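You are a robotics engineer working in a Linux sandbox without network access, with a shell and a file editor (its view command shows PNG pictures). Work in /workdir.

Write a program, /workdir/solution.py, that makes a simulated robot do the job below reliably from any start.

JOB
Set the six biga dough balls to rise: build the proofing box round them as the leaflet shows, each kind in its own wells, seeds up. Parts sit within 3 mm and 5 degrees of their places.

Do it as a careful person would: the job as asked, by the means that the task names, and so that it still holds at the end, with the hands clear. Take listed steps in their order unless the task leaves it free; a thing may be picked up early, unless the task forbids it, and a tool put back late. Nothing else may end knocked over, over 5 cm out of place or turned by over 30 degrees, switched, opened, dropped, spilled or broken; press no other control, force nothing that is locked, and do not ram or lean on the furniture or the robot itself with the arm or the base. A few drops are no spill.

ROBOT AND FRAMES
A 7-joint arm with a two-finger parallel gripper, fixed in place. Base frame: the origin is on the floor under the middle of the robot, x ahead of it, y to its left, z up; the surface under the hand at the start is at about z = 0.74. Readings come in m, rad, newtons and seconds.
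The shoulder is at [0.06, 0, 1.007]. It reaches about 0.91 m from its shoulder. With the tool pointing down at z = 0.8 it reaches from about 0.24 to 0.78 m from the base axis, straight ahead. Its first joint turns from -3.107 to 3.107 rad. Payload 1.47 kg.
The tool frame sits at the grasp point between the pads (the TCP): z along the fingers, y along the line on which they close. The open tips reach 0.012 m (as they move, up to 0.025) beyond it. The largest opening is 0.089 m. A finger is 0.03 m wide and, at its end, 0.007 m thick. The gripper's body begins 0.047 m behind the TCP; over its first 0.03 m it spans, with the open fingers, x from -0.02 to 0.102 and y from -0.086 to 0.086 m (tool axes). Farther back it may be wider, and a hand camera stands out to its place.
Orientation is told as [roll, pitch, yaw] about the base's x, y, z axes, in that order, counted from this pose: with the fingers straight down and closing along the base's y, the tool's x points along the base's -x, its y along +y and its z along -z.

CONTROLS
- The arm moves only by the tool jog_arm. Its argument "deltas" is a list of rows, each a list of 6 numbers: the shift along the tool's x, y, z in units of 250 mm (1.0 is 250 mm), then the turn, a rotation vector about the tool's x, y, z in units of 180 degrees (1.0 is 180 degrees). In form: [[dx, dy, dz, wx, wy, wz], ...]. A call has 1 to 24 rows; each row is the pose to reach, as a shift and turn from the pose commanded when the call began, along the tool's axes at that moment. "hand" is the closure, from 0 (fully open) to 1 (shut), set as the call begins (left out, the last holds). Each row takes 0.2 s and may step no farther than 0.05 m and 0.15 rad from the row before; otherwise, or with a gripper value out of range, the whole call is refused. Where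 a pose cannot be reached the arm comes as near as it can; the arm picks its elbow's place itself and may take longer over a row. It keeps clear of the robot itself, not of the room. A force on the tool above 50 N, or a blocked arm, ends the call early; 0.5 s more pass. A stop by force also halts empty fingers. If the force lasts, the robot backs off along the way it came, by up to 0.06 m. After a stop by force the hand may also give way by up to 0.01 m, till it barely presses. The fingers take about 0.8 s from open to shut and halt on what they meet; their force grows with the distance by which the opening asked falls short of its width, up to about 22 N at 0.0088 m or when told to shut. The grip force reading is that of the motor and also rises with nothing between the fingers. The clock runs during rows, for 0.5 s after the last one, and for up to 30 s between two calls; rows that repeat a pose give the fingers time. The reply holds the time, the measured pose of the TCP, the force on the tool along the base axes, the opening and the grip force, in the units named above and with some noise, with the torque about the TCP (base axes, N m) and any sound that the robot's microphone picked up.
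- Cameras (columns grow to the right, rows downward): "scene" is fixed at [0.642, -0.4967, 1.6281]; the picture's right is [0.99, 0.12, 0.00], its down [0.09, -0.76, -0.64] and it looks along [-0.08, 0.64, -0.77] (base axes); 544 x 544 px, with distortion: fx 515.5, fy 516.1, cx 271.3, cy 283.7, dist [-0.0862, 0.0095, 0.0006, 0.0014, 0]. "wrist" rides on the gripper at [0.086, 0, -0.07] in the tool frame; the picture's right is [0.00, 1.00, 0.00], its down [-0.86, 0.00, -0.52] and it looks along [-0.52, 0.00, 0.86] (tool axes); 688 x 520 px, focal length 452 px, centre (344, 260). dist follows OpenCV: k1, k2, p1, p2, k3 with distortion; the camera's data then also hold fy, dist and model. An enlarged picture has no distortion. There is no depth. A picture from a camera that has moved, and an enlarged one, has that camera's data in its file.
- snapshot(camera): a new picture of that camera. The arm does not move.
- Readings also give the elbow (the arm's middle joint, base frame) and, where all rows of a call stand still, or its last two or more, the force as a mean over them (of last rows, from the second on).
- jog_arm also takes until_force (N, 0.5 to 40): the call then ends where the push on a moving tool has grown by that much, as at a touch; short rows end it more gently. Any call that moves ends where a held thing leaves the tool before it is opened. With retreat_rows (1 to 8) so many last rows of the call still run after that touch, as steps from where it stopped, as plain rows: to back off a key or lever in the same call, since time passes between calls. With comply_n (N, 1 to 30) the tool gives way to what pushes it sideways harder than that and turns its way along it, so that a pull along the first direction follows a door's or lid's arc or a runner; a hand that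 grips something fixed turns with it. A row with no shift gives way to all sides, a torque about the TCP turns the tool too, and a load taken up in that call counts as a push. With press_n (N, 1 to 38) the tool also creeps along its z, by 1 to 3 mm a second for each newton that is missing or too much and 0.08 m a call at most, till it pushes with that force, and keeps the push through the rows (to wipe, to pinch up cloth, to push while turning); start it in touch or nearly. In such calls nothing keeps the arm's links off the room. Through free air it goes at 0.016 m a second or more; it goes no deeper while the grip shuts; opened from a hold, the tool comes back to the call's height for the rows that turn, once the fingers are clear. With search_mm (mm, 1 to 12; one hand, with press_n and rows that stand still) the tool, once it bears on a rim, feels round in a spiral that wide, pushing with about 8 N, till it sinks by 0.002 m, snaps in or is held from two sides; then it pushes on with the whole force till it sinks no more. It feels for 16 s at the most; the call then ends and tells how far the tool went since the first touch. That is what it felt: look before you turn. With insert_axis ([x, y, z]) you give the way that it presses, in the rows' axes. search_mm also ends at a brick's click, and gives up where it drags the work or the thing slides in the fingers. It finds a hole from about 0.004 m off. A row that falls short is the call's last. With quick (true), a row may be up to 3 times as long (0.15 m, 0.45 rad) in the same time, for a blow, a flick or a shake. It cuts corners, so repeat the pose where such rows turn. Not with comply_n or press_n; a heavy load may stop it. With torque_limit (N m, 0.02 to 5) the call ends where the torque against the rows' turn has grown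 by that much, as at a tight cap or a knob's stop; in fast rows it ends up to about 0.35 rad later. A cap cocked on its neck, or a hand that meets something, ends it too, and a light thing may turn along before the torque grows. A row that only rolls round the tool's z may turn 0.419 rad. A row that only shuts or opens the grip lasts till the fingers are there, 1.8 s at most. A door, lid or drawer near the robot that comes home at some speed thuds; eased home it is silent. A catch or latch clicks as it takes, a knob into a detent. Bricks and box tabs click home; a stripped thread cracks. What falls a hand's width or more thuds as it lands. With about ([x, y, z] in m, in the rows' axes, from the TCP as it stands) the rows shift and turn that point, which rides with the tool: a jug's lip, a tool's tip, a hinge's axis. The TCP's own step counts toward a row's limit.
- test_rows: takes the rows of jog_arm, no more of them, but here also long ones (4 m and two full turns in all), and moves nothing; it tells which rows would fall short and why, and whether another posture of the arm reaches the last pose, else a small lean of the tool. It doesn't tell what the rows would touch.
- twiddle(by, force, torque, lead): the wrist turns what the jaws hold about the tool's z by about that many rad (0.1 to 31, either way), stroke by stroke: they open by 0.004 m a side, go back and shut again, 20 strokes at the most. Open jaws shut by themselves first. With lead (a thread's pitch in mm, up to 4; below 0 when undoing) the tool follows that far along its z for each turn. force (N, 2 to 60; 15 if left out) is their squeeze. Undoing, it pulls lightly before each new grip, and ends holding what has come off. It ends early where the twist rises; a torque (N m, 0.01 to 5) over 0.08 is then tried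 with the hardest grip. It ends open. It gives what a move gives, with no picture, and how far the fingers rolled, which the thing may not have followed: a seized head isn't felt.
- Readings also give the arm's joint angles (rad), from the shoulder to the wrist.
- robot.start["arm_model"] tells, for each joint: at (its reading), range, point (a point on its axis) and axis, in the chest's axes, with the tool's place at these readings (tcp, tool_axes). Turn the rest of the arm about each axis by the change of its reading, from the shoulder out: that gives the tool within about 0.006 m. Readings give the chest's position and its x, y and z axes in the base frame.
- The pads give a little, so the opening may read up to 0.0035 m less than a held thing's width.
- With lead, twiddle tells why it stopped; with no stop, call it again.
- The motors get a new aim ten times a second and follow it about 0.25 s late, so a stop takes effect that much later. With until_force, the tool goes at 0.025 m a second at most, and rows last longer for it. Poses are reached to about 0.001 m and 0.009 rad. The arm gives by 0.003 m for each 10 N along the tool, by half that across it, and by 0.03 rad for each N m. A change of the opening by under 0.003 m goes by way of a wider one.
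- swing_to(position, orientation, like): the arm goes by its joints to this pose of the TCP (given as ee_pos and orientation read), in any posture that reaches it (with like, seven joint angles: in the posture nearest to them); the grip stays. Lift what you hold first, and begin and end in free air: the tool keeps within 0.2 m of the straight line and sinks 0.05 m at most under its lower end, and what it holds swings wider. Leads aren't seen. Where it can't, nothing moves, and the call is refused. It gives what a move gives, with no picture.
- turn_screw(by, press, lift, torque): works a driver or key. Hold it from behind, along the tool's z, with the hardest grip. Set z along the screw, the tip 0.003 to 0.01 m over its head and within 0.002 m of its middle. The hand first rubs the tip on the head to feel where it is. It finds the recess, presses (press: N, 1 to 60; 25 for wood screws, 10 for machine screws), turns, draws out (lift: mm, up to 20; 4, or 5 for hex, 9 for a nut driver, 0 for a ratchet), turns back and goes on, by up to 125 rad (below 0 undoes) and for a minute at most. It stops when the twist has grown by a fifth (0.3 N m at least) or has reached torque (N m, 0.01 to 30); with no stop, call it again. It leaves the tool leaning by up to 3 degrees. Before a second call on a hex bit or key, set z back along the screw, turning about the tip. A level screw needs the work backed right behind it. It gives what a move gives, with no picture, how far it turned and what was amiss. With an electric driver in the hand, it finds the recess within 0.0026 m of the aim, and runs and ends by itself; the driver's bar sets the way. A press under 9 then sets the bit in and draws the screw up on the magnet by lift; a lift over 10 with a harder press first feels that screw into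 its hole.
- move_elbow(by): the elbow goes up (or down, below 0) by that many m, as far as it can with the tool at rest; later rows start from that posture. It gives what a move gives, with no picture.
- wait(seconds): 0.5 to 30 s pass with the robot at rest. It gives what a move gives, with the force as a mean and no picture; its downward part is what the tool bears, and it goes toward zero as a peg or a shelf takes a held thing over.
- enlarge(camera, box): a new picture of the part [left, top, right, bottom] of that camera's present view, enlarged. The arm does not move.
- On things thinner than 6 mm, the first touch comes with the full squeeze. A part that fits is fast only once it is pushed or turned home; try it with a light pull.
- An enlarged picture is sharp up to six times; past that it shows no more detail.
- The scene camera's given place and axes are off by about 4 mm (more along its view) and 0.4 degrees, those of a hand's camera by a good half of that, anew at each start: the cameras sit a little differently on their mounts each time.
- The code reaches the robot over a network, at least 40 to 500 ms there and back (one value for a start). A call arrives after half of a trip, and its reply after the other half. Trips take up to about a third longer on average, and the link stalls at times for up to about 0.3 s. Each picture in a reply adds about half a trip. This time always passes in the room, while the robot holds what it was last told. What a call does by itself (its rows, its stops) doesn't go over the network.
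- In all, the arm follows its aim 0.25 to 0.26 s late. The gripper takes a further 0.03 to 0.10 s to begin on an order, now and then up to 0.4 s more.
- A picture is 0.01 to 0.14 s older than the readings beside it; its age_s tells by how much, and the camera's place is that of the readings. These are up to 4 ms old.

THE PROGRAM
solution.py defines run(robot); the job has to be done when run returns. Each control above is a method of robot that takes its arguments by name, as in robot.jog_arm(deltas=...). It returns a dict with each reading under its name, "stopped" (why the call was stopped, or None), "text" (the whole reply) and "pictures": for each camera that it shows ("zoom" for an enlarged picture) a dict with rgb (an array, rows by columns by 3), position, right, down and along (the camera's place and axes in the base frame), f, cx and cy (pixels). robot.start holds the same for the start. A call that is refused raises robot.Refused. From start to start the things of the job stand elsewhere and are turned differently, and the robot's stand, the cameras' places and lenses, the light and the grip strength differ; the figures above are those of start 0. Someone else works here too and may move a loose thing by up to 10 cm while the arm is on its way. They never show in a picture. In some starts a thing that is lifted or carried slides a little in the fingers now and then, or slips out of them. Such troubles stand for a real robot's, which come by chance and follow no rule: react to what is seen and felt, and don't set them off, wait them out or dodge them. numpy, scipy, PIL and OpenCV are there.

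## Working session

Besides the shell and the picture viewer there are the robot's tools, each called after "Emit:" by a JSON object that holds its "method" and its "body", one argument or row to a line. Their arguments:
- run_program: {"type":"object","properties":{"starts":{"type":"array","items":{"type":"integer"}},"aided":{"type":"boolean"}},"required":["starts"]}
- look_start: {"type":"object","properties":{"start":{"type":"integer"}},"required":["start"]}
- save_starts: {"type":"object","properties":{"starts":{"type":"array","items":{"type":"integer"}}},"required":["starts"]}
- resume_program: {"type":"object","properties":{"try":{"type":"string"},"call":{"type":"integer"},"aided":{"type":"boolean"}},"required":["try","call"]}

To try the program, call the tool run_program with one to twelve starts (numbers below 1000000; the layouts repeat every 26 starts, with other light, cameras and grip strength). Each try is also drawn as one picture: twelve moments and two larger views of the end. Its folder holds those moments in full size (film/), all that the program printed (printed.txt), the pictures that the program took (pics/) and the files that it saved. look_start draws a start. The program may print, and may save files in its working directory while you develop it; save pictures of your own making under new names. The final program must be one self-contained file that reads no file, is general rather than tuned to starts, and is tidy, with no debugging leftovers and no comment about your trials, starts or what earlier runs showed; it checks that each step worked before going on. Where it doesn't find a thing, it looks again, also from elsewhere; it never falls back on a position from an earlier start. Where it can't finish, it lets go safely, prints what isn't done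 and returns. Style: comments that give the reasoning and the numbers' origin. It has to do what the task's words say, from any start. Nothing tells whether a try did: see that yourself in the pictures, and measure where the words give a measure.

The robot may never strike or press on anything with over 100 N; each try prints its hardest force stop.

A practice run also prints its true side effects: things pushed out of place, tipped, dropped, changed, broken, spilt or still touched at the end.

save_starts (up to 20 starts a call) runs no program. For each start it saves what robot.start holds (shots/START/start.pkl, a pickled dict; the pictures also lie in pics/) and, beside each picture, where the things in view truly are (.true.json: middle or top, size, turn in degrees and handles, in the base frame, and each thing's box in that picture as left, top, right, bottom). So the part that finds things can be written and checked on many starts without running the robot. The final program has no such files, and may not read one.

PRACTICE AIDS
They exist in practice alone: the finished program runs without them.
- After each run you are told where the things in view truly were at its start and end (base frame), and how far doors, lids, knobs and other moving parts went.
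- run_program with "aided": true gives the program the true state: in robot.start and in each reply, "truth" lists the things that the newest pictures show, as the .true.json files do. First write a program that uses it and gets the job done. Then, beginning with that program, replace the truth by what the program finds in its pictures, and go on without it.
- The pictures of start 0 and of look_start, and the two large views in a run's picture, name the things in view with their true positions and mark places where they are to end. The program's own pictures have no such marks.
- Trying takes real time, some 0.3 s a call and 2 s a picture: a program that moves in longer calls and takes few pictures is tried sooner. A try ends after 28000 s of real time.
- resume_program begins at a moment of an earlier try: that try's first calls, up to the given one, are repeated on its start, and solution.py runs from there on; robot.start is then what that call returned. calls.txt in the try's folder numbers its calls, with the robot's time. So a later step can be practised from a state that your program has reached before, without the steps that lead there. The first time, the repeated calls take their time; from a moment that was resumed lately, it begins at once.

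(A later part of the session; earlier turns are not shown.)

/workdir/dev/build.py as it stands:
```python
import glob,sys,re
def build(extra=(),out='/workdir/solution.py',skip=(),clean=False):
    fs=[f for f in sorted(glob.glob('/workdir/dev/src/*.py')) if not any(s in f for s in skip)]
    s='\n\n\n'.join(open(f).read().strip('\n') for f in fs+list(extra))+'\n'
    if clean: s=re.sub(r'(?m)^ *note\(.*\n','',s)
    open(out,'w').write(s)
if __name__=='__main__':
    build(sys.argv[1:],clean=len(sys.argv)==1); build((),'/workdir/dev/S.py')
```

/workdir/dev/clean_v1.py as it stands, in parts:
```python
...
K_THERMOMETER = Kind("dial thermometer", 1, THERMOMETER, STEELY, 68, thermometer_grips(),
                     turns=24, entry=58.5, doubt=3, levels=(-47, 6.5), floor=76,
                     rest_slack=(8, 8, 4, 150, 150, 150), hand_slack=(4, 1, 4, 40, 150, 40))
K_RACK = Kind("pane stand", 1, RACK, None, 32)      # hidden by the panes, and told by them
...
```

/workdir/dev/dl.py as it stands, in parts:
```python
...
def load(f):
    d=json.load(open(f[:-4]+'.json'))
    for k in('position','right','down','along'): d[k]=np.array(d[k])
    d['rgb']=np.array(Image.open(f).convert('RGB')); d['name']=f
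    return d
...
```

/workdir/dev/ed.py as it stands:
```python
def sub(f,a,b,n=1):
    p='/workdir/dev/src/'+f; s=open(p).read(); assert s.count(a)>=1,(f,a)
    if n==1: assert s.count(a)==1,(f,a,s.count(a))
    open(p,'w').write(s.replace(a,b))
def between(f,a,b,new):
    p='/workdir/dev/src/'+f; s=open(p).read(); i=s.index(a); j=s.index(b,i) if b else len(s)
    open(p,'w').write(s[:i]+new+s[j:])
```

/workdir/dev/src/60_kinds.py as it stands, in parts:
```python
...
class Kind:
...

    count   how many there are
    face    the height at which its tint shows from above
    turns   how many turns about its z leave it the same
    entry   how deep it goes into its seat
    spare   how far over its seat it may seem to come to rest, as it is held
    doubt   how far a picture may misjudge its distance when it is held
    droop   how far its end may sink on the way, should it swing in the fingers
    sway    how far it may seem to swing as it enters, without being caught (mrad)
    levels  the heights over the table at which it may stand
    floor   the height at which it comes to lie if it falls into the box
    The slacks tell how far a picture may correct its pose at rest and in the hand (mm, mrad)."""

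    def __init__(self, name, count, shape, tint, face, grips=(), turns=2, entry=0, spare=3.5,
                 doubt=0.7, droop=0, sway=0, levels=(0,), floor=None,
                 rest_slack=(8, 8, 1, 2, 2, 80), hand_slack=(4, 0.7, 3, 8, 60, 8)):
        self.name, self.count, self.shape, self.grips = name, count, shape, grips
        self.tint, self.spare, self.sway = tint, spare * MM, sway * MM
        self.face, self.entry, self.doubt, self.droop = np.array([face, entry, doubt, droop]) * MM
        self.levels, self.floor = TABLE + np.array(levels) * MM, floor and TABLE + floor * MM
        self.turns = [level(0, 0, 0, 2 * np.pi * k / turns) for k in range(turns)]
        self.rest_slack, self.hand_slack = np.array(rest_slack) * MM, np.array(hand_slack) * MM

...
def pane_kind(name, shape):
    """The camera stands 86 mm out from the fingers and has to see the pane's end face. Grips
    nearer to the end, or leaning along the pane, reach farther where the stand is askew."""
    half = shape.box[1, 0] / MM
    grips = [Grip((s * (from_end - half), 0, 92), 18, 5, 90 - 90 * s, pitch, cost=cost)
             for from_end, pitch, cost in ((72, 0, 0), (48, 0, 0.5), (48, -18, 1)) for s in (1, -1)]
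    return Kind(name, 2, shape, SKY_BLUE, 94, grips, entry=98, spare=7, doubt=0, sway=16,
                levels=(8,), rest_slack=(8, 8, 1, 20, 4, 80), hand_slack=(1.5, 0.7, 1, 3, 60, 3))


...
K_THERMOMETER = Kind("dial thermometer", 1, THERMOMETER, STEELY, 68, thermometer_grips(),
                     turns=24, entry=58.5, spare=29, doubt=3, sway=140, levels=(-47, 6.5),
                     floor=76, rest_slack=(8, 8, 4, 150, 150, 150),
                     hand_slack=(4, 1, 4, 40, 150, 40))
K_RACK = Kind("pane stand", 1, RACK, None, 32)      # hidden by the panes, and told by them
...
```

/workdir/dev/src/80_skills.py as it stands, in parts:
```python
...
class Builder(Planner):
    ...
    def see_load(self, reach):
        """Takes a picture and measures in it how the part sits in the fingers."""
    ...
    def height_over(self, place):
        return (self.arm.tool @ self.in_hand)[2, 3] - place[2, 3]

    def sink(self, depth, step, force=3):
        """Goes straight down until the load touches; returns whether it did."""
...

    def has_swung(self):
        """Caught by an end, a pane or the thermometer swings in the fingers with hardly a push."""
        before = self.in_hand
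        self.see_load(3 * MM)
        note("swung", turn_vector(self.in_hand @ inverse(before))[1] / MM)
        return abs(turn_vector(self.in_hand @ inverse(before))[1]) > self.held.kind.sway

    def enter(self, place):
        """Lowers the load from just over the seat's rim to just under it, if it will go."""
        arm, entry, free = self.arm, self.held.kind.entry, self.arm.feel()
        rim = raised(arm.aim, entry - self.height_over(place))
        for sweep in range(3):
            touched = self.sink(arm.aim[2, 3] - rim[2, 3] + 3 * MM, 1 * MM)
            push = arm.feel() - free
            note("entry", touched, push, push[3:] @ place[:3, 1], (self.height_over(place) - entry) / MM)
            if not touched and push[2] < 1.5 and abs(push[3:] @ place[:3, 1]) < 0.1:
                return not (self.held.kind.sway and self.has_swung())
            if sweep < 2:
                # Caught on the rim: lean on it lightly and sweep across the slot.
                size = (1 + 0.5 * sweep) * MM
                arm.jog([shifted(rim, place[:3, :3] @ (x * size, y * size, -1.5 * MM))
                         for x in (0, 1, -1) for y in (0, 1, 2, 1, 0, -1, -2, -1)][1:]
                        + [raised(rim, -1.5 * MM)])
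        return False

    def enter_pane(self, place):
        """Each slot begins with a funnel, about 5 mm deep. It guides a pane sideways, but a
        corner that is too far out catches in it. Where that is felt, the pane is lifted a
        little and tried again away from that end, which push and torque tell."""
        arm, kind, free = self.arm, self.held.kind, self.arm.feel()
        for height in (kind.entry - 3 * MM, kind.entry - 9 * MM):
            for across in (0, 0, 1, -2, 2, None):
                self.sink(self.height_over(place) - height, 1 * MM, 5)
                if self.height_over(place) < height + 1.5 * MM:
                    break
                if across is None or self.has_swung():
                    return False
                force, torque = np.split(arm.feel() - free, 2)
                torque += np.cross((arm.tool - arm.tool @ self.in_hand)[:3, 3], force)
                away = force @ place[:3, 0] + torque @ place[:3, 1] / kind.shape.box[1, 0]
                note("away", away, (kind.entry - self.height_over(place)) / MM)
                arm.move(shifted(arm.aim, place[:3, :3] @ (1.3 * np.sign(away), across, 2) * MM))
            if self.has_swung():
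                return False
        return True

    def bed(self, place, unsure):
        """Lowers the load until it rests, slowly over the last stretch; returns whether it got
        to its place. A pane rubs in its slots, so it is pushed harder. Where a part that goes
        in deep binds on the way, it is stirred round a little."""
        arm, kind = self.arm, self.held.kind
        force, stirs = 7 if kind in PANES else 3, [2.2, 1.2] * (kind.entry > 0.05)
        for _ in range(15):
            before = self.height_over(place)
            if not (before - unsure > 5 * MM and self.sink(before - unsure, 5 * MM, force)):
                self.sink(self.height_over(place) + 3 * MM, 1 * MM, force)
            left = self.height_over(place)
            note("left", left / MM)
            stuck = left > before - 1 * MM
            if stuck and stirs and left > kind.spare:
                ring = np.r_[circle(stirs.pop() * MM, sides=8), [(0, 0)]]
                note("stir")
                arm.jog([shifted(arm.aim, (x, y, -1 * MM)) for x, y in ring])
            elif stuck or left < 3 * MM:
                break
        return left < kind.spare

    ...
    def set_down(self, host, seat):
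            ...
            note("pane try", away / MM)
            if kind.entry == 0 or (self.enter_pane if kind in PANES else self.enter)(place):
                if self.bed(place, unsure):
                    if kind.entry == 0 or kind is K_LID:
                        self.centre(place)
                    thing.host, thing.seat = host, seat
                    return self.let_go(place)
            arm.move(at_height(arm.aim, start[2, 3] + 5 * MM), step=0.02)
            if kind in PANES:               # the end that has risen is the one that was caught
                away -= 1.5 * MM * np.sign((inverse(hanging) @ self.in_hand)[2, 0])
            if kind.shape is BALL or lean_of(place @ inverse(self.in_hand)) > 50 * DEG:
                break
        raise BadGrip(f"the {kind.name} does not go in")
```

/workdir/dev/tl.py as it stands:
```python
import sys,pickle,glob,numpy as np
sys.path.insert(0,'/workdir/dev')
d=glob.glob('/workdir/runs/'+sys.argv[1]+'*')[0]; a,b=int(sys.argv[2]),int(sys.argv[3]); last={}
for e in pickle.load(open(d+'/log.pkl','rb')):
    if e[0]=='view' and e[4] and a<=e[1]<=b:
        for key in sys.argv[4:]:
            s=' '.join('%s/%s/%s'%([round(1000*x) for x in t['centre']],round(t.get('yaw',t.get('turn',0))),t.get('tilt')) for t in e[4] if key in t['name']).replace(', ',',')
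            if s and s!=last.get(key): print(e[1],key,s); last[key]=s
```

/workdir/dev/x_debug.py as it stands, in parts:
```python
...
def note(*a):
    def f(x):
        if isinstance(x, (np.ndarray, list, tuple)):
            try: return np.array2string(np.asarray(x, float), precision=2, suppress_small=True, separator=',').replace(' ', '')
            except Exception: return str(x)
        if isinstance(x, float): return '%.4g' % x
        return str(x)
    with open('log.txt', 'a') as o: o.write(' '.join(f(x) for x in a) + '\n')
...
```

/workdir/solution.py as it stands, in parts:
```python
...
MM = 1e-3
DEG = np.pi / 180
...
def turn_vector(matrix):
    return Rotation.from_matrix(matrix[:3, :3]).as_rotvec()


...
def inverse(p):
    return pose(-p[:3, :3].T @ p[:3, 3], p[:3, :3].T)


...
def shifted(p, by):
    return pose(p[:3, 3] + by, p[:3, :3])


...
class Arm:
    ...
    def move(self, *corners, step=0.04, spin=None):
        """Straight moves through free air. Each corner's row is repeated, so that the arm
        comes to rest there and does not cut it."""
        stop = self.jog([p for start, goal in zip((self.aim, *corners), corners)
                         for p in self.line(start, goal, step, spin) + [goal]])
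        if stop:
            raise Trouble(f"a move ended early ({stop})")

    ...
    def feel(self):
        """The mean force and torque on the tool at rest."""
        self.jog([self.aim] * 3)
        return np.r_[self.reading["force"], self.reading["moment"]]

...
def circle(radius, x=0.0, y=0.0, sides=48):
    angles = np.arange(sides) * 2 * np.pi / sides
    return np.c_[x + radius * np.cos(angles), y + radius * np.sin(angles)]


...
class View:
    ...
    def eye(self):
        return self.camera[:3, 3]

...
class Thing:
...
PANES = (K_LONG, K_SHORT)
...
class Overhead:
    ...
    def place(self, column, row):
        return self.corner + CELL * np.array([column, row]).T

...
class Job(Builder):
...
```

Emit:
{"method": "run_program", "body": {
  "starts": [273,272,280],
  "aided": true
}}

```text
start 273: the program ran to its end; ended at 147 s after 87 calls; force stops 0; side effects: proof pane3 is still touched; picture: runs/043_start273/film.png
truly, at the start (base frame, m): proofing box base middle [0.522, 0.076, 0.799], turned -93.0 degrees; terracotta warming tile middle [0.363, 0.081, 0.748], turned -83.0 degrees; roll pan middle [0.68, -0.21, 0.752], turned -13.0 degrees; wooden rail middle [0.648, 0.039, 0.75], turned -88.0 degrees; wooden rail middle [0.686, 0.004, 0.75], turned 92.0 degrees; floured dough ball middle [0.395, -0.105, 0.77], turned 19.0 degrees; floured dough ball middle [0.321, -0.312, 0.763], turned 132.0 degrees; poppy seed dough ball middle [0.437, -0.312, 0.77], turned -96.0 degrees; poppy seed dough ball middle [0.524, -0.118, 0.763], turned 109.0 degrees; flax seed dough ball middle [0.501, -0.423, 0.758], turned -16.0 degrees; flax seed dough ball middle [0.408, -0.43, 0.758], turned 11.0 degrees; short side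 pane middle [0.581, 0.319, 0.797], turned -77.0 degrees; short side pane middle [0.619, 0.328, 0.797], turned -77.0 degrees; long side pane middle [0.658, 0.337, 0.797], turned -77.0 degrees; long side pane middle [0.697, 0.346, 0.797], turned -77.0 degrees; proofing box lid middle [0.436, 0.407, 0.759], turned -88.0 degrees
truly, at the end (base frame, m): proofing box base middle [0.522, 0.076, 0.799], turned -93.0 degrees; terracotta warming tile middle [0.363, 0.081, 0.748], turned -83.0 degrees; roll pan middle [0.68, -0.21, 0.752], turned -13.0 degrees; wooden rail middle [0.648, 0.039, 0.75], turned -88.0 degrees; wooden rail middle [0.686, 0.004, 0.75], turned 92.0 degrees; floured dough ball middle [0.395, -0.105, 0.77], turned 19.0 degrees; floured dough ball middle [0.321, -0.312, 0.763], turned 132.0 degrees; poppy seed dough ball middle [0.437, -0.312, 0.77], turned -96.0 degrees; poppy seed dough ball middle [0.524, -0.118, 0.763], turned 109.0 degrees; flax seed dough ball middle [0.501, -0.423, 0.758], turned -16.0 degrees; flax seed dough ball middle [0.408, -0.43, 0.758], turned 11.0 degrees; short side pane middle [0.58, 0.319, 0.797], turned -77.0 degrees; short side pane middle [0.619, 0.328, 0.797], turned -77.0 degrees; long side pane middle [0.657, 0.337, 0.797], turned -77.0 degrees; long side pane middle [0.437, 0.081, 0.899], turned 87.0 degrees; proofing box lid middle [0.436, 0.407, 0.759], turned -88.0 degrees
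   ~~~^^^^^^^
  File "solution.py", line 2547, in job
    c.set_down(host, seat); note('RESULT ok')
    ~~~~~~~~~~^^^^^^^^^^^^
  File "solution.py", line 2141, in set_down
    if self.bed(place, unsure):
       ~~~~~~~~^^^^^^^^^^^^^^^
  File "solution.py", line 2050, in bed
    force, stirs = 7 if kind in PANES else 3, [2.2, 1.2] * (kind.entry > 0.05)
                                              ~~~~~~~~~~~^~~~~~~~~~~~~~~~~~~~~
TypeError: can't multiply sequence by non-int of type 'numpy.bool'

start 272: the program ran to its end; ended at 111 s after 54 calls; force stops 0; side effects: proof pane3 is still touched; picture: runs/043_start272/film.png
truly, at the start (base frame, m): proofing box base middle [0.405, 0.299, 0.799], turned -43.0 degrees; terracotta warming tile middle [0.294, 0.198, 0.748], turned -53.0 degrees; roll pan middle [0.682, 0.153, 0.752], turned -51.0 degrees; wooden rail middle [0.543, 0.355, 0.75], turned -51.0 degrees; wooden rail middle [0.621, 0.392, 0.75], turned -51.0 degrees; floured dough ball middle [0.451, 0.032, 0.77], turned 42.0 degrees; floured dough ball middle [0.692, -0.116, 0.758], turned -160.0 degrees; poppy seed dough ball middle [0.39, 0.072, 0.758], turned 149.0 degrees; poppy seed dough ball middle [0.834, -0.04, 0.758], turned -146.0 degrees; flax seed dough ball middle [0.616, -0.068, 0.77], turned 86.0 degrees; flax seed dough ball middle [0.531, 0.108, 0.77], turned -126.0 degrees; short side pane middle [0.269, 0.579, 0.797], turned -56.0 degrees; short side pane middle [0.302, 0.601, 0.797], turned -56.0 degrees; long side pane middle [0.335, 0.624, 0.797], turned -56.0 degrees; long side pane middle [0.369, 0.646, 0.797], turned -56.0 degrees; proofing box lid middle [0.137, 0.497, 0.759], turned -53.0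 degrees
truly, at the end (base frame, m): proofing box base middle [0.405, 0.299, 0.799], turned -43.0 degrees; terracotta warming tile middle [0.294, 0.198, 0.748], turned -53.0 degrees; roll pan middle [0.682, 0.153, 0.752], turned -51.0 degrees; wooden rail middle [0.543, 0.355, 0.75], turned -51.0 degrees; wooden rail middle [0.621, 0.392, 0.75], turned -51.0 degrees; floured dough ball middle [0.451, 0.032, 0.77], turned 42.0 degrees; floured dough ball middle [0.692, -0.116, 0.758], turned -160.0 degrees; poppy seed dough ball middle [0.39, 0.072, 0.758], turned 149.0 degrees; poppy seed dough ball middle [0.834, -0.04, 0.758], turned -146.0 degrees; flax seed dough ball middle [0.616, -0.068, 0.77], turned 86.0 degrees; flax seed dough ball middle [0.531, 0.108, 0.77], turned -126.0 degrees; short side pane middle [0.269, 0.579, 0.797], turned -56.0 degrees; short side pane middle [0.301, 0.601, 0.797], turned -56.0 degrees; long side pane middle [0.335, 0.623, 0.797], turned -56.0 degrees; long side pane middle [0.463, 0.36, 0.899], turned -43.0 degrees; proofing box lid middle [0.137, 0.497, 0.759], turned -53.0 degrees
   ~~~^^^^^^^
  File "solution.py", line 2547, in job
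    c.set_down(host, seat); note('RESULT ok')
    ~~~~~~~~~~^^^^^^^^^^^^
  File "solution.py", line 2141, in set_down
    if self.bed(place, unsure):
       ~~~~~~~~^^^^^^^^^^^^^^^
  File "solution.py", line 2050, in bed
    force, stirs = 7 if kind in PANES else 3, [2.2, 1.2] * (kind.entry > 0.05)
                                              ~~~~~~~~~~~^~~~~~~~~~~~~~~~~~~~~
TypeError: can't multiply sequence by non-int of type 'numpy.bool'

start 280: the program ran to its end; ended at 134 s after 81 calls; force stops 0; side effects: proof pane3 is still touched; picture: runs/043_start280/film.png
truly, at the start (base frame, m): proofing box base middle [0.422, 0.365, 0.799], turned -44.0 degrees; terracotta warming tile middle [0.282, 0.278, 0.748], turned -49.0 degrees; roll pan middle [0.697, 0.226, 0.752], turned -45.0 degrees; wooden rail middle [0.516, 0.457, 0.75], turned -51.0 degrees; wooden rail middle [0.572, 0.545, 0.75], turned -38.0 degrees; floured dough ball middle [0.386, 0.165, 0.758], turned 67.0 degrees; floured dough ball middle [0.595, 0.051, 0.77], turned -118.0 degrees; poppy seed dough ball middle [0.456, 0.115, 0.77], turned 105.0 degrees; poppy seed dough ball middle [0.762, 0.342, 0.758], turned -172.0 degrees; flax seed dough ball middle [0.748, 0.045, 0.758], turned 96.0 degrees; flax seed dough ball middle [0.564, -0.032, 0.764], turned 125.0 degrees; short side pane middle [0.267, 0.604, 0.797], turned -37.0 degrees; short side pane middle [0.291, 0.636, 0.797], turned -37.0 degrees; long side pane middle [0.315, 0.668, 0.797], turned -37.0 degrees; long side pane middle [0.339, 0.7, 0.797], turned -37.0 degrees; proofing box lid middle [0.141, 0.519, 0.759], turned -42.0 degrees
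truly, at the end (base frame, m): proofing box base middle [0.422, 0.365, 0.799], turned -44.0 degrees; terracotta warming tile middle [0.282, 0.278, 0.748], turned -49.0 degrees; roll pan middle [0.697, 0.226, 0.752], turned -45.0 degrees; wooden rail middle [0.516, 0.457, 0.75], turned -51.0 degrees; wooden rail middle [0.572, 0.545, 0.75], turned -38.0 degrees; floured dough ball middle [0.386, 0.165, 0.758], turned 67.0 degrees; floured dough ball middle [0.595, 0.051, 0.77], turned -118.0 degrees; poppy seed dough ball middle [0.456, 0.115, 0.77], turned 105.0 degrees; poppy seed dough ball middle [0.762, 0.342, 0.758], turned -172.0 degrees; flax seed dough ball middle [0.748, 0.045, 0.758], turned 96.0 degrees; flax seed dough ball middle [0.564, -0.032, 0.764], turned 125.0 degrees; short side pane middle [0.248, 0.577, 0.797], turned -37.0 degrees; short side pane middle [0.269, 0.607, 0.797], turned -37.0 degrees; long side pane middle [0.293, 0.639, 0.797], turned -37.0 degrees; long side pane middle [0.482, 0.425, 0.898], turned -44.0 degrees; proofing box lid middle [0.141, 0.518, 0.759], turned -42.0 degrees
   ~~~^^^^^^^
  File "solution.py", line 2547, in job
    c.set_down(host, seat); note('RESULT ok')
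    ~~~~~~~~~~^^^^^^^^^^^^
  File "solution.py", line 2141, in set_down
    if self.bed(place, unsure):
       ~~~~~~~~^^^^^^^^^^^^^^^
  File "solution.py", line 2050, in bed
    force, stirs = 7 if kind in PANES else 3, [2.2, 1.2] * (kind.entry > 0.05)
                                              ~~~~~~~~~~~^~~~~~~~~~~~~~~~~~~~~
TypeError: can't multiply sequence by non-int of type 'numpy.bool'
```

```bash
cd /workdir/dev; cat > /tmp/e1.py <<'EOF'
from ed import *
sub('80_skills.py','''        force, stirs = 7 if kind in PANES else 3, [2.2, 1.2] * (kind.entry > 0.05)
''','''        force = 7 if kind in PANES else 3
        stirs = [2.2 * MM, 1.2 * MM] if kind.entry > 0.05 else []
''')
sub('80_skills.py','circle(stirs.pop() * MM, sides=8)','circle(stirs.pop(), sides=8)')
EOF
PYTHONPATH=. python3 /tmp/e1.py; cd ..; python3 dev/build.py; python3 - <<'EOF'
import solution as S, numpy as np, types
j=S.Job.__new__(S.Job); j.held=S.Thing(S.K_LONG); j.arm=types.SimpleNamespace(aim=np.eye(4),jog=lambda p:print(len(p),p[1][:3,3]))
j.height_over=lambda p:0.05; j.sink=lambda *a:True; print(j.bed(np.eye(4),0.005))
EOF
cat > dev/ps.sh <<'EOF'
for d in runs/$1*; do echo "## $d"; grep -E "^=====|^swung|^pane try|^RESULT|^left|TROUBLE|^away|^stir" $d/log.txt | awk '/^=====/{printf "\n%s %s %s: ",$2,$4,$5;next} /^pane try/{printf " |T%s",$3;next} /^swung/{printf " %.0f",$2;next} /^left/{printf " L%.0f",$2;next} /^away/{printf " (A%.1f@%.0f)",$2,$3;next} {printf " %s",$0}'; echo; done
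EOF
sh dev/ps.sh 043; python3 dev/build.py dev/x_debug.py dev/x_pane.py
```

```text
9 [ 0.00084853  0.00084853 -0.001     ]
9 [ 0.00155563  0.00155563 -0.001     ]
False
## runs/043_start272

10 0 [3.,0.,0.]:  |T0 -0 -1 (A-4.9@3) -6
## runs/043_start273

10 0 [0.,0.,0.]:  |T0 -4 -16 |T1.5 8 5 (A-1.7@3) -1 (A-0.5@3) -43 |T3 8 8 (A-1.3@3) -7 (A-2.1@3) -12
## runs/043_start280

10 0 [3.,0.,0.]:  |T0 -6 -6 (A-4.4@2) -25 |T1.5 -1 (A-6.9@1) -4 6 (A-2.8@1) -3
```

```bash
cd /workdir/dev; cat > /tmp/e1.py <<'EOF'
from ed import *
between('80_skills.py','    def has_swung(self):','    def enter(','''    def has_swung(self, before, limit):
        """Caught by an end, a pane or the thermometer swings in the fingers with hardly a push."""
        self.see_load(3 * MM)
        note("swung", turn_vector(self.in_hand @ inverse(before))[1] / MM)
        return abs(turn_vector(self.in_hand @ inverse(before))[1]) > limit

''')
sub('80_skills.py','return not (self.held.kind.sway and self.has_swung())','return not (self.held.kind is K_THERMOMETER\n                            and self.has_swung(self.in_hand, 8 * DEG))')
between('80_skills.py','    def enter_pane(self','    def bed(','''    def enter_pane(self, place):
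        """Each slot begins with a short funnel. It guides a pane sideways, but a corner that is
        too far out catches in it. Where that is felt, the pane is lifted a little and tried
        again away from that end, which push and torque tell.

        A funnel may swing the pane by about 1.5 degrees. A far end that stays on top of its post
        is not felt, but swings it by 0.35 degrees for every millimetre of depth."""
        arm, kind, hanging, free = self.arm, self.held.kind, self.in_hand, self.arm.feel()
        for depth, swing in ((3 * MM, 1.8 * DEG), (9 * MM, 2.4 * DEG), (15 * MM, 3.5 * DEG)):
            for across in (0, 0, 1, -2, 2, None):
                self.sink(self.height_over(place) - kind.entry + depth, 1 * MM, 5)
                if self.has_swung(hanging, swing):
                    return False
                if self.height_over(place) < kind.entry - depth + 1.5 * MM:
                    break
                if across is None:
                    return False
                force, torque = np.split(arm.feel() - free, 2)
                torque += np.cross((arm.tool - arm.tool @ self.in_hand)[:3, 3], force)
                away = force @ place[:3, 0] + torque @ place[:3, 1] / kind.shape.box[1, 0]
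                note("away", away, (kind.entry - self.height_over(place)) / MM)
                arm.move(shifted(arm.aim, place[:3, :3] @ (1.3 * np.sign(away), across, 2) * MM))
        return True

''')
sub('80_skills.py','''            if kind in PANES:               # the end that has risen is the one that was caught
                away -= 1.5 * MM * np.sign((inverse(hanging) @ self.in_hand)[2, 0])
''','''            if kind in PANES:               # as was felt, or else away from the end that rose
                felt = (arm.aim - start)[:3, 3] @ place[:3, 0]
                rose = (inverse(hanging) @ self.in_hand)[2, 0]
                away += 1.5 * MM * np.sign(felt if abs(felt) > 1 * MM else -rose)
''')
sub('60_kinds.py','''    sway    how far it may seem to swing as it enters, without being caught (mrad)
''','')
sub('60_kinds.py','''                 doubt=0.7, droop=0, sway=0, levels=(0,), floor=None,
                 rest_slack=(8, 8, 1, 2, 2, 80), hand_slack=(4, 0.7, 3, 8, 60, 8)):''','''                 doubt=0.7, droop=0, levels=(0,), floor=None, rest_slack=(8, 8, 1, 2, 2, 80),
                 hand_slack=(4, 0.7, 3, 8, 60, 8)):''')
sub('60_kinds.py','self.tint, self.spare, self.sway = tint, spare * MM, sway * MM','self.tint, self.spare = tint, spare * MM')
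sub('60_kinds.py','''doubt=0, sway=16,
                levels=(8,), rest_slack''','''doubt=0, levels=(8,),
                rest_slack''')
sub('60_kinds.py','''doubt=3, sway=140, levels=(-47, 6.5),
                     floor=76, rest_slack=(8, 8, 4, 150, 150, 150),
                     hand_slack''','''doubt=3, levels=(-47, 6.5), floor=76,
                     rest_slack=(8, 8, 4, 150, 150, 150), hand_slack''')
EOF
PYTHONPATH=. python3 /tmp/e1.py; cd ..; python3 dev/build.py; grep -n "sway" solution.py; awk 'length>100' solution.py; python3 - <<'EOF'
import solution as S, numpy as np, types
j=S.Job.__new__(S.Job); j.held=S.Thing(S.K_LONG); j.in_hand=np.eye(4); j.arm=types.SimpleNamespace(aim=np.eye(4),tool=np.eye(4),jog=lambda p:0,move=lambda p:print(p[:3,3]),feel=lambda:np.random.rand(6))
j.height_over=lambda p:0.1; j.sink=lambda *a:True; j.see_load=lambda r:0; print(j.enter_pane(np.eye(4)))
j.held=S.Thing(S.K_THERMOMETER); j.sink=lambda *a:False; j.arm.feel=lambda:np.zeros(6); print(j.enter(np.eye(4)))
EOF
python3 dev/build.py dev/x_debug.py dev/x_pane.py
```

```text
[-0.0013  0.      0.002 ]
[-0.0013  0.      0.002 ]
[0.0013 0.001  0.002 ]
[ 0.0013 -0.002   0.002 ]
[0.0013 0.002  0.002 ]
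False
True
```

Emit:
{"method": "run_program", "body": {
  "starts": [273,272,280],
  "aided": true
}}

```text
start 273: the program ran to its end; ended at 374 s after 284 calls; force stops 0; side effects: none; picture: runs/044_start273/film.png
truly, at the start (base frame, m): proofing box base middle [0.522, 0.076, 0.799], turned -93.0 degrees; terracotta warming tile middle [0.363, 0.081, 0.748], turned -83.0 degrees; roll pan middle [0.68, -0.21, 0.752], turned -13.0 degrees; wooden rail middle [0.648, 0.039, 0.75], turned -88.0 degrees; wooden rail middle [0.686, 0.004, 0.75], turned 92.0 degrees; floured dough ball middle [0.395, -0.105, 0.77], turned 19.0 degrees; floured dough ball middle [0.321, -0.312, 0.763], turned 132.0 degrees; poppy seed dough ball middle [0.437, -0.312, 0.77], turned -96.0 degrees; poppy seed dough ball middle [0.524, -0.118, 0.763], turned 109.0 degrees; flax seed dough ball middle [0.501, -0.423, 0.758], turned -16.0 degrees; flax seed dough ball middle [0.408, -0.43, 0.758], turned 11.0 degrees; short side pane middle [0.581, 0.319, 0.797], turned -77.0 degrees; short side pane middle [0.619, 0.328, 0.797], turned -77.0 degrees; long side pane middle [0.658, 0.337, 0.797], turned -77.0 degrees; long side pane middle [0.697, 0.346, 0.797], turned -77.0 degrees; proofing box lid middle [0.436, 0.407, 0.759], turned -88.0 degrees
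truly, at the end (base frame, m): proofing box base middle [0.522, 0.074, 0.799], turned -92.0 degrees; terracotta warming tile middle [0.363, 0.081, 0.748], turned -83.0 degrees; roll pan middle [0.68, -0.21, 0.752], turned -13.0 degrees; wooden rail middle [0.648, 0.039, 0.75], turned -88.0 degrees; wooden rail middle [0.686, 0.004, 0.75], turned 92.0 degrees; floured dough ball middle [0.395, -0.105, 0.77], turned 19.0 degrees; floured dough ball middle [0.321, -0.312, 0.763], turned 132.0 degrees; poppy seed dough ball middle [0.437, -0.312, 0.77], turned -96.0 degrees; poppy seed dough ball middle [0.524, -0.118, 0.763], turned 109.0 degrees; flax seed dough ball middle [0.501, -0.423, 0.758], turned -16.0 degrees; flax seed dough ball middle [0.408, -0.43, 0.758], turned 11.0 degrees; short side pane middle [0.579, 0.318, 0.797], turned -77.0 degrees; short side pane middle [0.618, 0.327, 0.797], turned -77.0 degrees; long side pane middle [0.657, 0.336, 0.797], turned -77.0 degrees; long side pane middle [0.438, 0.077, 0.809], turned 88.0 degrees; proofing box lid middle [0.436, 0.407, 0.759], turned -88.0 degrees

start 272: the program ran to its end; ended at 295 s after 173 calls; force stops 0; side effects: none; picture: runs/044_start272/film.png
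truly, at the start (base frame, m): proofing box base middle [0.405, 0.299, 0.799], turned -43.0 degrees; terracotta warming tile middle [0.294, 0.198, 0.748], turned -53.0 degrees; roll pan middle [0.682, 0.153, 0.752], turned -51.0 degrees; wooden rail middle [0.543, 0.355, 0.75], turned -51.0 degrees; wooden rail middle [0.621, 0.392, 0.75], turned -51.0 degrees; floured dough ball middle [0.451, 0.032, 0.77], turned 42.0 degrees; floured dough ball middle [0.692, -0.116, 0.758], turned -160.0 degrees; poppy seed dough ball middle [0.39, 0.072, 0.758], turned 149.0 degrees; poppy seed dough ball middle [0.834, -0.04, 0.758], turned -146.0 degrees; flax seed dough ball middle [0.616, -0.068, 0.77], turned 86.0 degrees; flax seed dough ball middle [0.531, 0.108, 0.77], turned -126.0 degrees; short side pane middle [0.269, 0.579, 0.797], turned -56.0 degrees; short side pane middle [0.302, 0.601, 0.797], turned -56.0 degrees; long side pane middle [0.335, 0.624, 0.797], turned -56.0 degrees; long side pane middle [0.369, 0.646, 0.797], turned -56.0 degrees; proofing box lid middle [0.137, 0.497, 0.759], turned -53.0 degrees
truly, at the end (base frame, m): proofing box base middle [0.405, 0.299, 0.799], turned -43.0 degrees; terracotta warming tile middle [0.294, 0.198, 0.748], turned -53.0 degrees; roll pan middle [0.682, 0.153, 0.752], turned -51.0 degrees; wooden rail middle [0.543, 0.355, 0.75], turned -51.0 degrees; wooden rail middle [0.621, 0.392, 0.75], turned -51.0 degrees; floured dough ball middle [0.451, 0.032, 0.77], turned 42.0 degrees; floured dough ball middle [0.692, -0.116, 0.758], turned -160.0 degrees; poppy seed dough ball middle [0.39, 0.072, 0.758], turned 149.0 degrees; poppy seed dough ball middle [0.834, -0.04, 0.758], turned -146.0 degrees;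 flax seed dough ball middle [0.616, -0.068, 0.77], turned 86.0 degrees; flax seed dough ball middle [0.531, 0.108, 0.77], turned -126.0 degrees; short side pane middle [0.268, 0.578, 0.797], turned -56.0 degrees; short side pane middle [0.301, 0.6, 0.797], turned -56.0 degrees; long side pane middle [0.334, 0.623, 0.797], turned -56.0 degrees; long side pane middle [0.463, 0.362, 0.809], turned -43.0 degrees; proofing box lid middle [0.405, 0.3, 0.868], turned 137.0 degrees

start 280: the program ran to its end; ended at 408 s after 210 calls; force stops 0; side effects: none; picture: runs/044_start280/film.png
truly, at the start (base frame, m): proofing box base middle [0.422, 0.365, 0.799], turned -44.0 degrees; terracotta warming tile middle [0.282, 0.278, 0.748], turned -49.0 degrees; roll pan middle [0.697, 0.226, 0.752], turned -45.0 degrees; wooden rail middle [0.516, 0.457, 0.75], turned -51.0 degrees; wooden rail middle [0.572, 0.545, 0.75], turned -38.0 degrees; floured dough ball middle [0.386, 0.165, 0.758], turned 67.0 degrees; floured dough ball middle [0.595, 0.051, 0.77], turned -118.0 degrees; poppy seed dough ball middle [0.456, 0.115, 0.77], turned 105.0 degrees; poppy seed dough ball middle [0.762, 0.342, 0.758], turned -172.0 degrees; flax seed dough ball middle [0.748, 0.045, 0.758], turned 96.0 degrees; flax seed dough ball middle [0.564, -0.032, 0.764], turned 125.0 degrees; short side pane middle [0.267, 0.604, 0.797], turned -37.0 degrees; short side pane middle [0.291, 0.636, 0.797], turned -37.0 degrees; long side pane middle [0.315, 0.668, 0.797], turned -37.0 degrees; long side pane middle [0.339, 0.7, 0.797], turned -37.0 degrees; proofing box lid middle [0.141, 0.519, 0.759], turned -42.0 degrees
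truly, at the end (base frame, m): proofing box base middle [0.423, 0.365, 0.799], turned -45.0 degrees; terracotta warming tile middle [0.282, 0.278, 0.748], turned -49.0 degrees; roll pan middle [0.697, 0.226, 0.752], turned -45.0 degrees; wooden rail middle [0.516, 0.457, 0.75], turned -51.0 degrees; wooden rail middle [0.572, 0.545, 0.75], turned -38.0 degrees; floured dough ball middle [0.386, 0.165, 0.758], turned 67.0 degrees; floured dough ball middle [0.595, 0.051, 0.77], turned -118.0 degrees; poppy seed dough ball middle [0.456, 0.115, 0.77], turned 105.0 degrees; poppy seed dough ball middle [0.762, 0.342, 0.758], turned -172.0 degrees; flax seed dough ball middle [0.748, 0.045, 0.758], turned 96.0 degrees; flax seed dough ball middle [0.564, -0.032, 0.764], turned 125.0 degrees; short side pane middle [0.248, 0.577, 0.797], turned -36.0 degrees; short side pane middle [0.271, 0.608, 0.797], turned -36.0 degrees; long side pane middle [0.295, 0.641, 0.797], turned -37.0 degrees; long side pane middle [0.482, 0.426, 0.809], turned -45.0 degrees; proofing box lid middle [0.423, 0.364, 0.868], turned 135.0 degrees
Trying again: a move ended early (stopped in row 2: the held thing left the tool; the commanded pose is now the measured one).
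Trying again: the dial thermometer had to be laid down first.
```

```bash
cd /workdir; sh dev/ps.sh 044; for s in 272 280; do python3 dev/tl.py 044_start$s 160 300 "dial thermometer" | tail -2; done; grep -B12 "TROUBLE a move" runs/044_start280/log.txt | cut -c1-150
```

```text
## runs/044_start272

10 0 [3.,0.,0.]:  |T0 1 -1 (A-5.6@4) -6 -14 L-0 RESULT ok
10 1 [-3.,0.5,0.]:  |T0 -1 -1 (A2.6@6) -5 -17 L-0 RESULT ok
14 b c:  |T0 L1
15 b c:  |T0 |T0 -1 L1
## runs/044_start273

10 0 [0.,0.,0.]:  |T0 -6 -14 (A-3.9@4) -41 (A0.4@7) -58 |T1.5 8 4 (A-3.2@3) -6 (A-6.2@5) -23 -78 |T0 38 RESULT the long side pane does not go in |T0 7 8 (A-3.3@7) -10 -35 L-0 RESULT ok2
10 1 [3.,0.,0.]:  |T0 -3 3 (A-4.6@3) -11 (A-5.8@4) -45 |T-1.5 9 3 (A-8.4@4) -12 (A-7.5@6) -26 (A-5.6@7) -20 -57 (A-3.2@12) -65 |T-3 1 -30 (A1.8@7) -39 -94 RESULT the long side pane does not go in |T0 1 -28 (A-3.6@6) -38 -49 L1 RESULT ok2
10 2 [-3.,0.5,0.]:  |T0 -23 -28 (A4.9@7) -48 |T1.5 4 -6 -56 (A-3.4@11) -90 |T0 -3 -4 -21 L-3 RESULT ok
10 3 [0.,-1.5,8.]:  |T0 6 0 -2 (A-1.6@11) -3 (A-3.6@12) -3 L-4 RESULT ok
## runs/044_start280

10 0 [3.,0.,0.]:  |T0 -8 (A-4.1@2) -11 -5 -12 L0 RESULT ok
10 1 [-3.,0.5,0.]:  |T0 -1 -2 (A2.8@3) -25 (A-0.7@6) -24 -6 L1 RESULT ok
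14 b c:  |T0 L0
15 b c:  TROUBLE a move ended early (stopped in row 2: the held thing left the tool; the commanded pose is now the measured one) TROUBLE the dial thermometer had to be laid down first |T0 7 L56 stir L1
#128 227.9 jog_arm 1 {'hand': 0.7409909909909911} [731.4,238.5,926.] F [0.,0.1,0.6] [-0.01,-0.03,0.01] gap 22.8/0N q3 0.02 
#129 228.9 jog_arm 2  [729.8,239.5,931.9] F [-0.2,0.2,-1.1] [-0.03,0.,-0.01] gap 22.8/0N q3 0.02 
#130 230.0 swing_to 0  [763.5,208.3,935.1] F [0.3,0.9,-0.7] [0.02,0.01,-0.02] gap 22.8/0N q3 0.01 
#131 snapshot {'camera': 'wrist'}
  fit THERMOMETER [131.] d [-0.16,2.13,-1.39] [-19.12,0.4,-9.13] sup 0.93 0.91 at [874.9,207.15,741.08] -117.02
#132 236.2 jog_arm 9 {'until_force': 4} [818.8,171.9,821.5] F [-1.1,0.4,0.5] [0.02,-0.01,0.03] gap 22.8/0N q3 -0.00 
#133 snapshot {'camera': 'wrist'}
  fit THERMOMETER [131.,133.] d [0.04,-1.3,0.95] [-14.07,-4.91,-3.79] sup 0.86 0.79 at [873.72,207.7,742.03] -116.90
#134 238.8 jog_arm 10 {'until_force': 4} [834.7,163.,787.1] F [-0.3,1.,1.2] [-0.02,0.04,0.02] gap 22.8/0N q3 -0.01 
#135 240.0 jog_arm 1 {'hand': 1.0} [834.8,163.1,787.5] F [-0.2,0.4,0.9] [-0.05,0.,0.03] gap 14.2/28N q3 -0.01 
#136 241.6 jog_arm 5  [834.5,163.1,816.9] F [0.,0.3,-0.1] [0.,-0.01,0.] gap 0.2/23N q3 0.00 
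#137 242.4 jog_arm 8  [834.6,162.8,817.] F [-0.2,-0.1,0.7] [-0.01,0.01,-0.01] gap 0.2/23N q3 0.00 stopped in row 2: the held thing left the tool; the 
TROUBLE a move ended early (stopped in row 2: the held thing left the tool; the commanded pose is now the measured one)
```

```bash
cd /workdir; sed -n '/trial 0/,/trial 1/p' runs/044_start273/log.txt | grep -v "fit BASE" | sed -e 's/ gap .*q3 [-0-9.]*//' -e "s/{'until_force': /{/" -e "s/ {'camera': 'wrist'}//" | cut -c1-125 | head -75; python3 - <<'EOF'
import pickle
L=pickle.load(open('/workdir/runs/044_start273/log.pkl','rb'))
for e in L:
    if e[0]=='view' and 40<e[1]<95:
        print(e[1],[(t['centre'],[t[k] for k in t if 'tilt' in k or 'turn' in k]) for t in e[4] if (t['name']=='long side pane' and t['centre'][2]>.85) or 'base' in t['name']])
EOF
```

```text
===== 10 trial 0 [0.,0.,0.]
#39 96.3 swing_to 0  [712.,286.9,1001.7] F [0.,-0.5,-0.7] [-0.08,0.,0.02] 
#40 99.9 swing_to 0  [440.6,189.3,1001.4] F [0.4,0.6,-0.3] [0.06,0.,-0.01] 
#41 100.8 swing_to 0  [441.1,190.,970.5] F [-0.5,0.,-1.9] [0.08,-0.01,0.05] 
#42 snapshot
  fit None [42.] d [-0.38,-0.78,-0.] [1.05,6.92,-1.1] sup 1.00 1.00 at [437.41,127.97,871.83] 87.16
#43 102.2 jog_arm 3  [438.8,142.,973.] F [-0.2,0.7,-0.8] [0.05,-0.03,-0.03] 
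#44 103.5 jog_arm 2 {4} [439.2,142.5,962.1] F [-0.3,-0.3,-1.5] [0.09,0.04,0.01] 
#45 snapshot
  fit None [45.] d [0.11,-0.75,0.11] [1.79,-3.9,-1.3] sup 1.00 1.00 at [434.95,80.11,863.71] 87.13
settle [0.97,0.41,-0.63] [1.86,-4.1,0.94]
#46 104.9 jog_arm 2  [440.6,142.6,961.3] F [0.7,0.7,-1.2] [0.04,0.01,0.] 
settle [-0.43,0.31,0.17] [1.86,-4.1,0.94]
pane try 0
#47 106.2 jog_arm 3  [440.6,142.6,961.3] F [-0.1,-0.4,-0.9] [0.05,0.04,-0.01] 
#48 108.4 jog_arm 8 {5} [440.8,143.3,952.6] F [-0.9,-1.,-0.3] [-0.04,-0.03,-0.01] 
#49 snapshot
  fit None [49.] d [0.22,-0.76,0.21] [0.92,-6.01,-1.05] sup 1.00 1.00 at [436.58,80.28,854.56] 87.13
swung -6.005
#50 110.3 jog_arm 6 {5} [441.8,142.,950.8] F [0.1,-0.9,0.4] [0.02,-0.01,-0.01] stopped in row 6: the force on the tool change
#51 snapshot
  fit None [51.] d [-0.3,-1.18,0.28] [1.67,-7.54,2.79] sup 0.96 0.94 at [436.94,78.06,853.17] 86.91
swung -13.55
#52 111.6 jog_arm 3  [441.8,142.5,951.] F [0.3,-2.7,0.7] [-0.1,0.01,0.03] 
away -3.905 4.322
#53 112.7 jog_arm 2  [442.1,141.5,953.3] F [-0.3,-0.1,-0.6] [0.02,0.02,0.01] 
#54 114.9 jog_arm 7 {5} [441.2,142.1,946.7] F [-1.2,-1.1,-1.2] [0.05,0.16,-0.03] 
#55 snapshot
  fit None [55.] d [-0.14,-0.62,-0.06] [3.65,-27.93,-1.62] sup 0.94 0.75 at [437.,75.6,851.35] 87.20
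swung -41.48
#56 116.3 jog_arm 3  [441.3,142.1,946.8] F [-1.4,-0.6,-2.] [0.03,0.1,0.02] 
away 0.3914 6.628
#57 117.3 jog_arm 2  [441.2,142.7,948.8] F [-0.6,-2.2,-2.1] [-0.19,0.03,0.02] 
#58 118.9 jog_arm 5 {5} [441.3,142.7,944.8] F [-0.5,-3.5,-1.3] [-0.22,0.06,0.02] 
#59 snapshot
  fit None [59.] d [0.07,-0.94,-0.14] [3.57,-16.26,-1.88] sup 0.94 0.75 at [436.96,74.54,850.88] 87.12
swung -57.74
#60 120.2 jog_arm 3  [441.,143.1,965.3] F [-0.6,0.,-0.5] [0.01,0.02,-0.04] 
#61 121.3 jog_arm 2  [440.2,142.2,965.8] F [-0.3,0.2,-0.9] [0.06,0.02,0.05] 
#62 122.3 jog_arm 2 {4} [440.6,142.5,961.9] F [0.6,-0.6,-1.7] [0.02,-0.01,-0.02] 
#63 snapshot
  fit None [63.] d [0.43,-0.92,0.22] [1.73,49.64,-1.45] sup 0.96 0.96 at [437.02,85.36,860.35] 87.23
settle [-0.95,-3.42,2.74] [-46.74,3.19,-1.89]
#64 123.7 jog_arm 2  [439.,143.8,962.5] F [0.5,-0.7,-1.2] [0.05,-0.01,-0.01] 
settle [0.43,-0.5,-0.35] [-4.49,6.76,0.28]
#65 124.7 jog_arm 2  [440.1,142.7,962.6] F [-0.3,0.4,-0.7] [0.04,-0.03,0.01] 
settle [0.54,0.34,-0.34] [-7.13,-5.53,0.2]
#66 125.8 jog_arm 2  [440.6,143.8,961.] F [0.3,-0.1,-1.1] [0.03,0.03,-0.01] 
pane try 1.5
#67 127.0 jog_arm 3  [440.7,143.8,961.1] F [0.4,0.2,-1.] [0.,-0.01,-0.01] 
#68 129.2 jog_arm 8 {5} [439.5,144.6,953.6] F [-0.5,-0.9,-0.7] [0.07,0.02,0.] 
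#69 snapshot
  fit None [69.] d [-0.16,-1.13,0.29] [2.32,8.05,2.52] sup 0.97 0.96 at [435.84,82.65,854.61] 86.89
swung 8.047
#70 130.9 jog_arm 6 {5} [440.3,144.8,953.4] F [0.8,-0.5,0.9] [0.11,0.01,-0.02] stopped in row 5: the force on the tool change
#71 snapshot
  fit None [71.] d [0.26,-0.84,0.15] [2.26,-3.64,-1.56] sup 0.96 0.96 at [437.05,82.96,854.63] 87.11
swung 4.412
#72 132.3 jog_arm 3  [440.3,144.8,953.4] F [-0.5,-0.3,1.1] [0.1,-0.01,0.02] 
away -3.159 3.453
#73 133.3 jog_arm 2  [440.2,142.7,955.2] F [0.5,-0.4,-1.4] [0.03,0.02,-0.02] 
#74 135.8 jog_arm 8 {5} [440.2,142.1,950.4] F [-0.4,-2.1,0.7] [-0.09,-0.06,-0.01] stopped in row 8: the force on the tool cha
#75 snapshot
  fit None [75.] d [-0.13,-0.79,0.19] [1.18,-10.84,-1.16] sup 0.96 0.96 at [437.1,78.47,852.66] 87.04
swung -6.427
#76 137.2 jog_arm 3  [440.2,142.5,950.6] F [0.9,-3.5,0.7] [-0.19,-0.04,0.01] 
away -6.238 5.03
#77 138.2 jog_arm 2  [439.9,141.3,952.4] F [-0.1,-0.2,-0.4] [0.05,0.,-0.03] 
#78 140.0 jog_arm 6 {5} [440.3,141.1,946.9] F [0.1,0.3,-0.6] [0.08,0.01,-0.03] 
#79 snapshot
  fit None [79.] d [-0.2,-0.77,0.08] [0.79,-16.19,-0.95] sup 1.00 1.00 at [436.98,76.4,850.06] 87.09
swung -22.62
#80 142.2 jog_arm 7 {5} [439.9,141.4,940.5] F [0.3,-0.6,-1.3] [0.03,-0.02,0.] 
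#81 snapshot
  fit None [81.] d [0.06,-0.87,-0.24] [2.49,-55.24,-1.42] sup 0.94 0.88 at [436.31,72.58,847.32] 87.12
42 [([0.522, 0.076, 0.799], [0]), ([0.438, 0.129, 0.923], [0])]
45 [([0.522, 0.076, 0.799], [0]), ([0.436, 0.082, 0.915], [0])]
49 [([0.522, 0.076, 0.799], [0]), ([0.438, 0.083, 0.906], [0])]
51 [([0.522, 0.076, 0.799], [0]), ([0.439, 0.081, 0.904], [0])]
55 [([0.522, 0.076, 0.799], [0]), ([0.438, 0.081, 0.9], [0])]
59 [([0.522, 0.076, 0.799], [0]), ([0.438, 0.082, 0.898], [1])]
63 [([0.522, 0.076, 0.799], [0]), ([0.438, 0.085, 0.911], [3])]
69 [([0.522, 0.076, 0.799], [0]), ([0.437, 0.084, 0.906], [1])]
71 [([0.522, 0.076, 0.799], [0]), ([0.438, 0.085, 0.906], [1])]
75 [([0.522, 0.076, 0.799], [0]), ([0.438, 0.082, 0.903], [1])]
79 [([0.522, 0.076, 0.799], [0]), ([0.438, 0.081, 0.9], [1])]
81 [([0.522, 0.076, 0.799], [0]), ([0.437, 0.081, 0.893], [1])]
85 [([0.522, 0.076, 0.799], [0]), ([0.438, 0.086, 0.909], [5])]
91 [([0.522, 0.076, 0.799], [0]), ([0.437, 0.082, 0.904], [2])]
```

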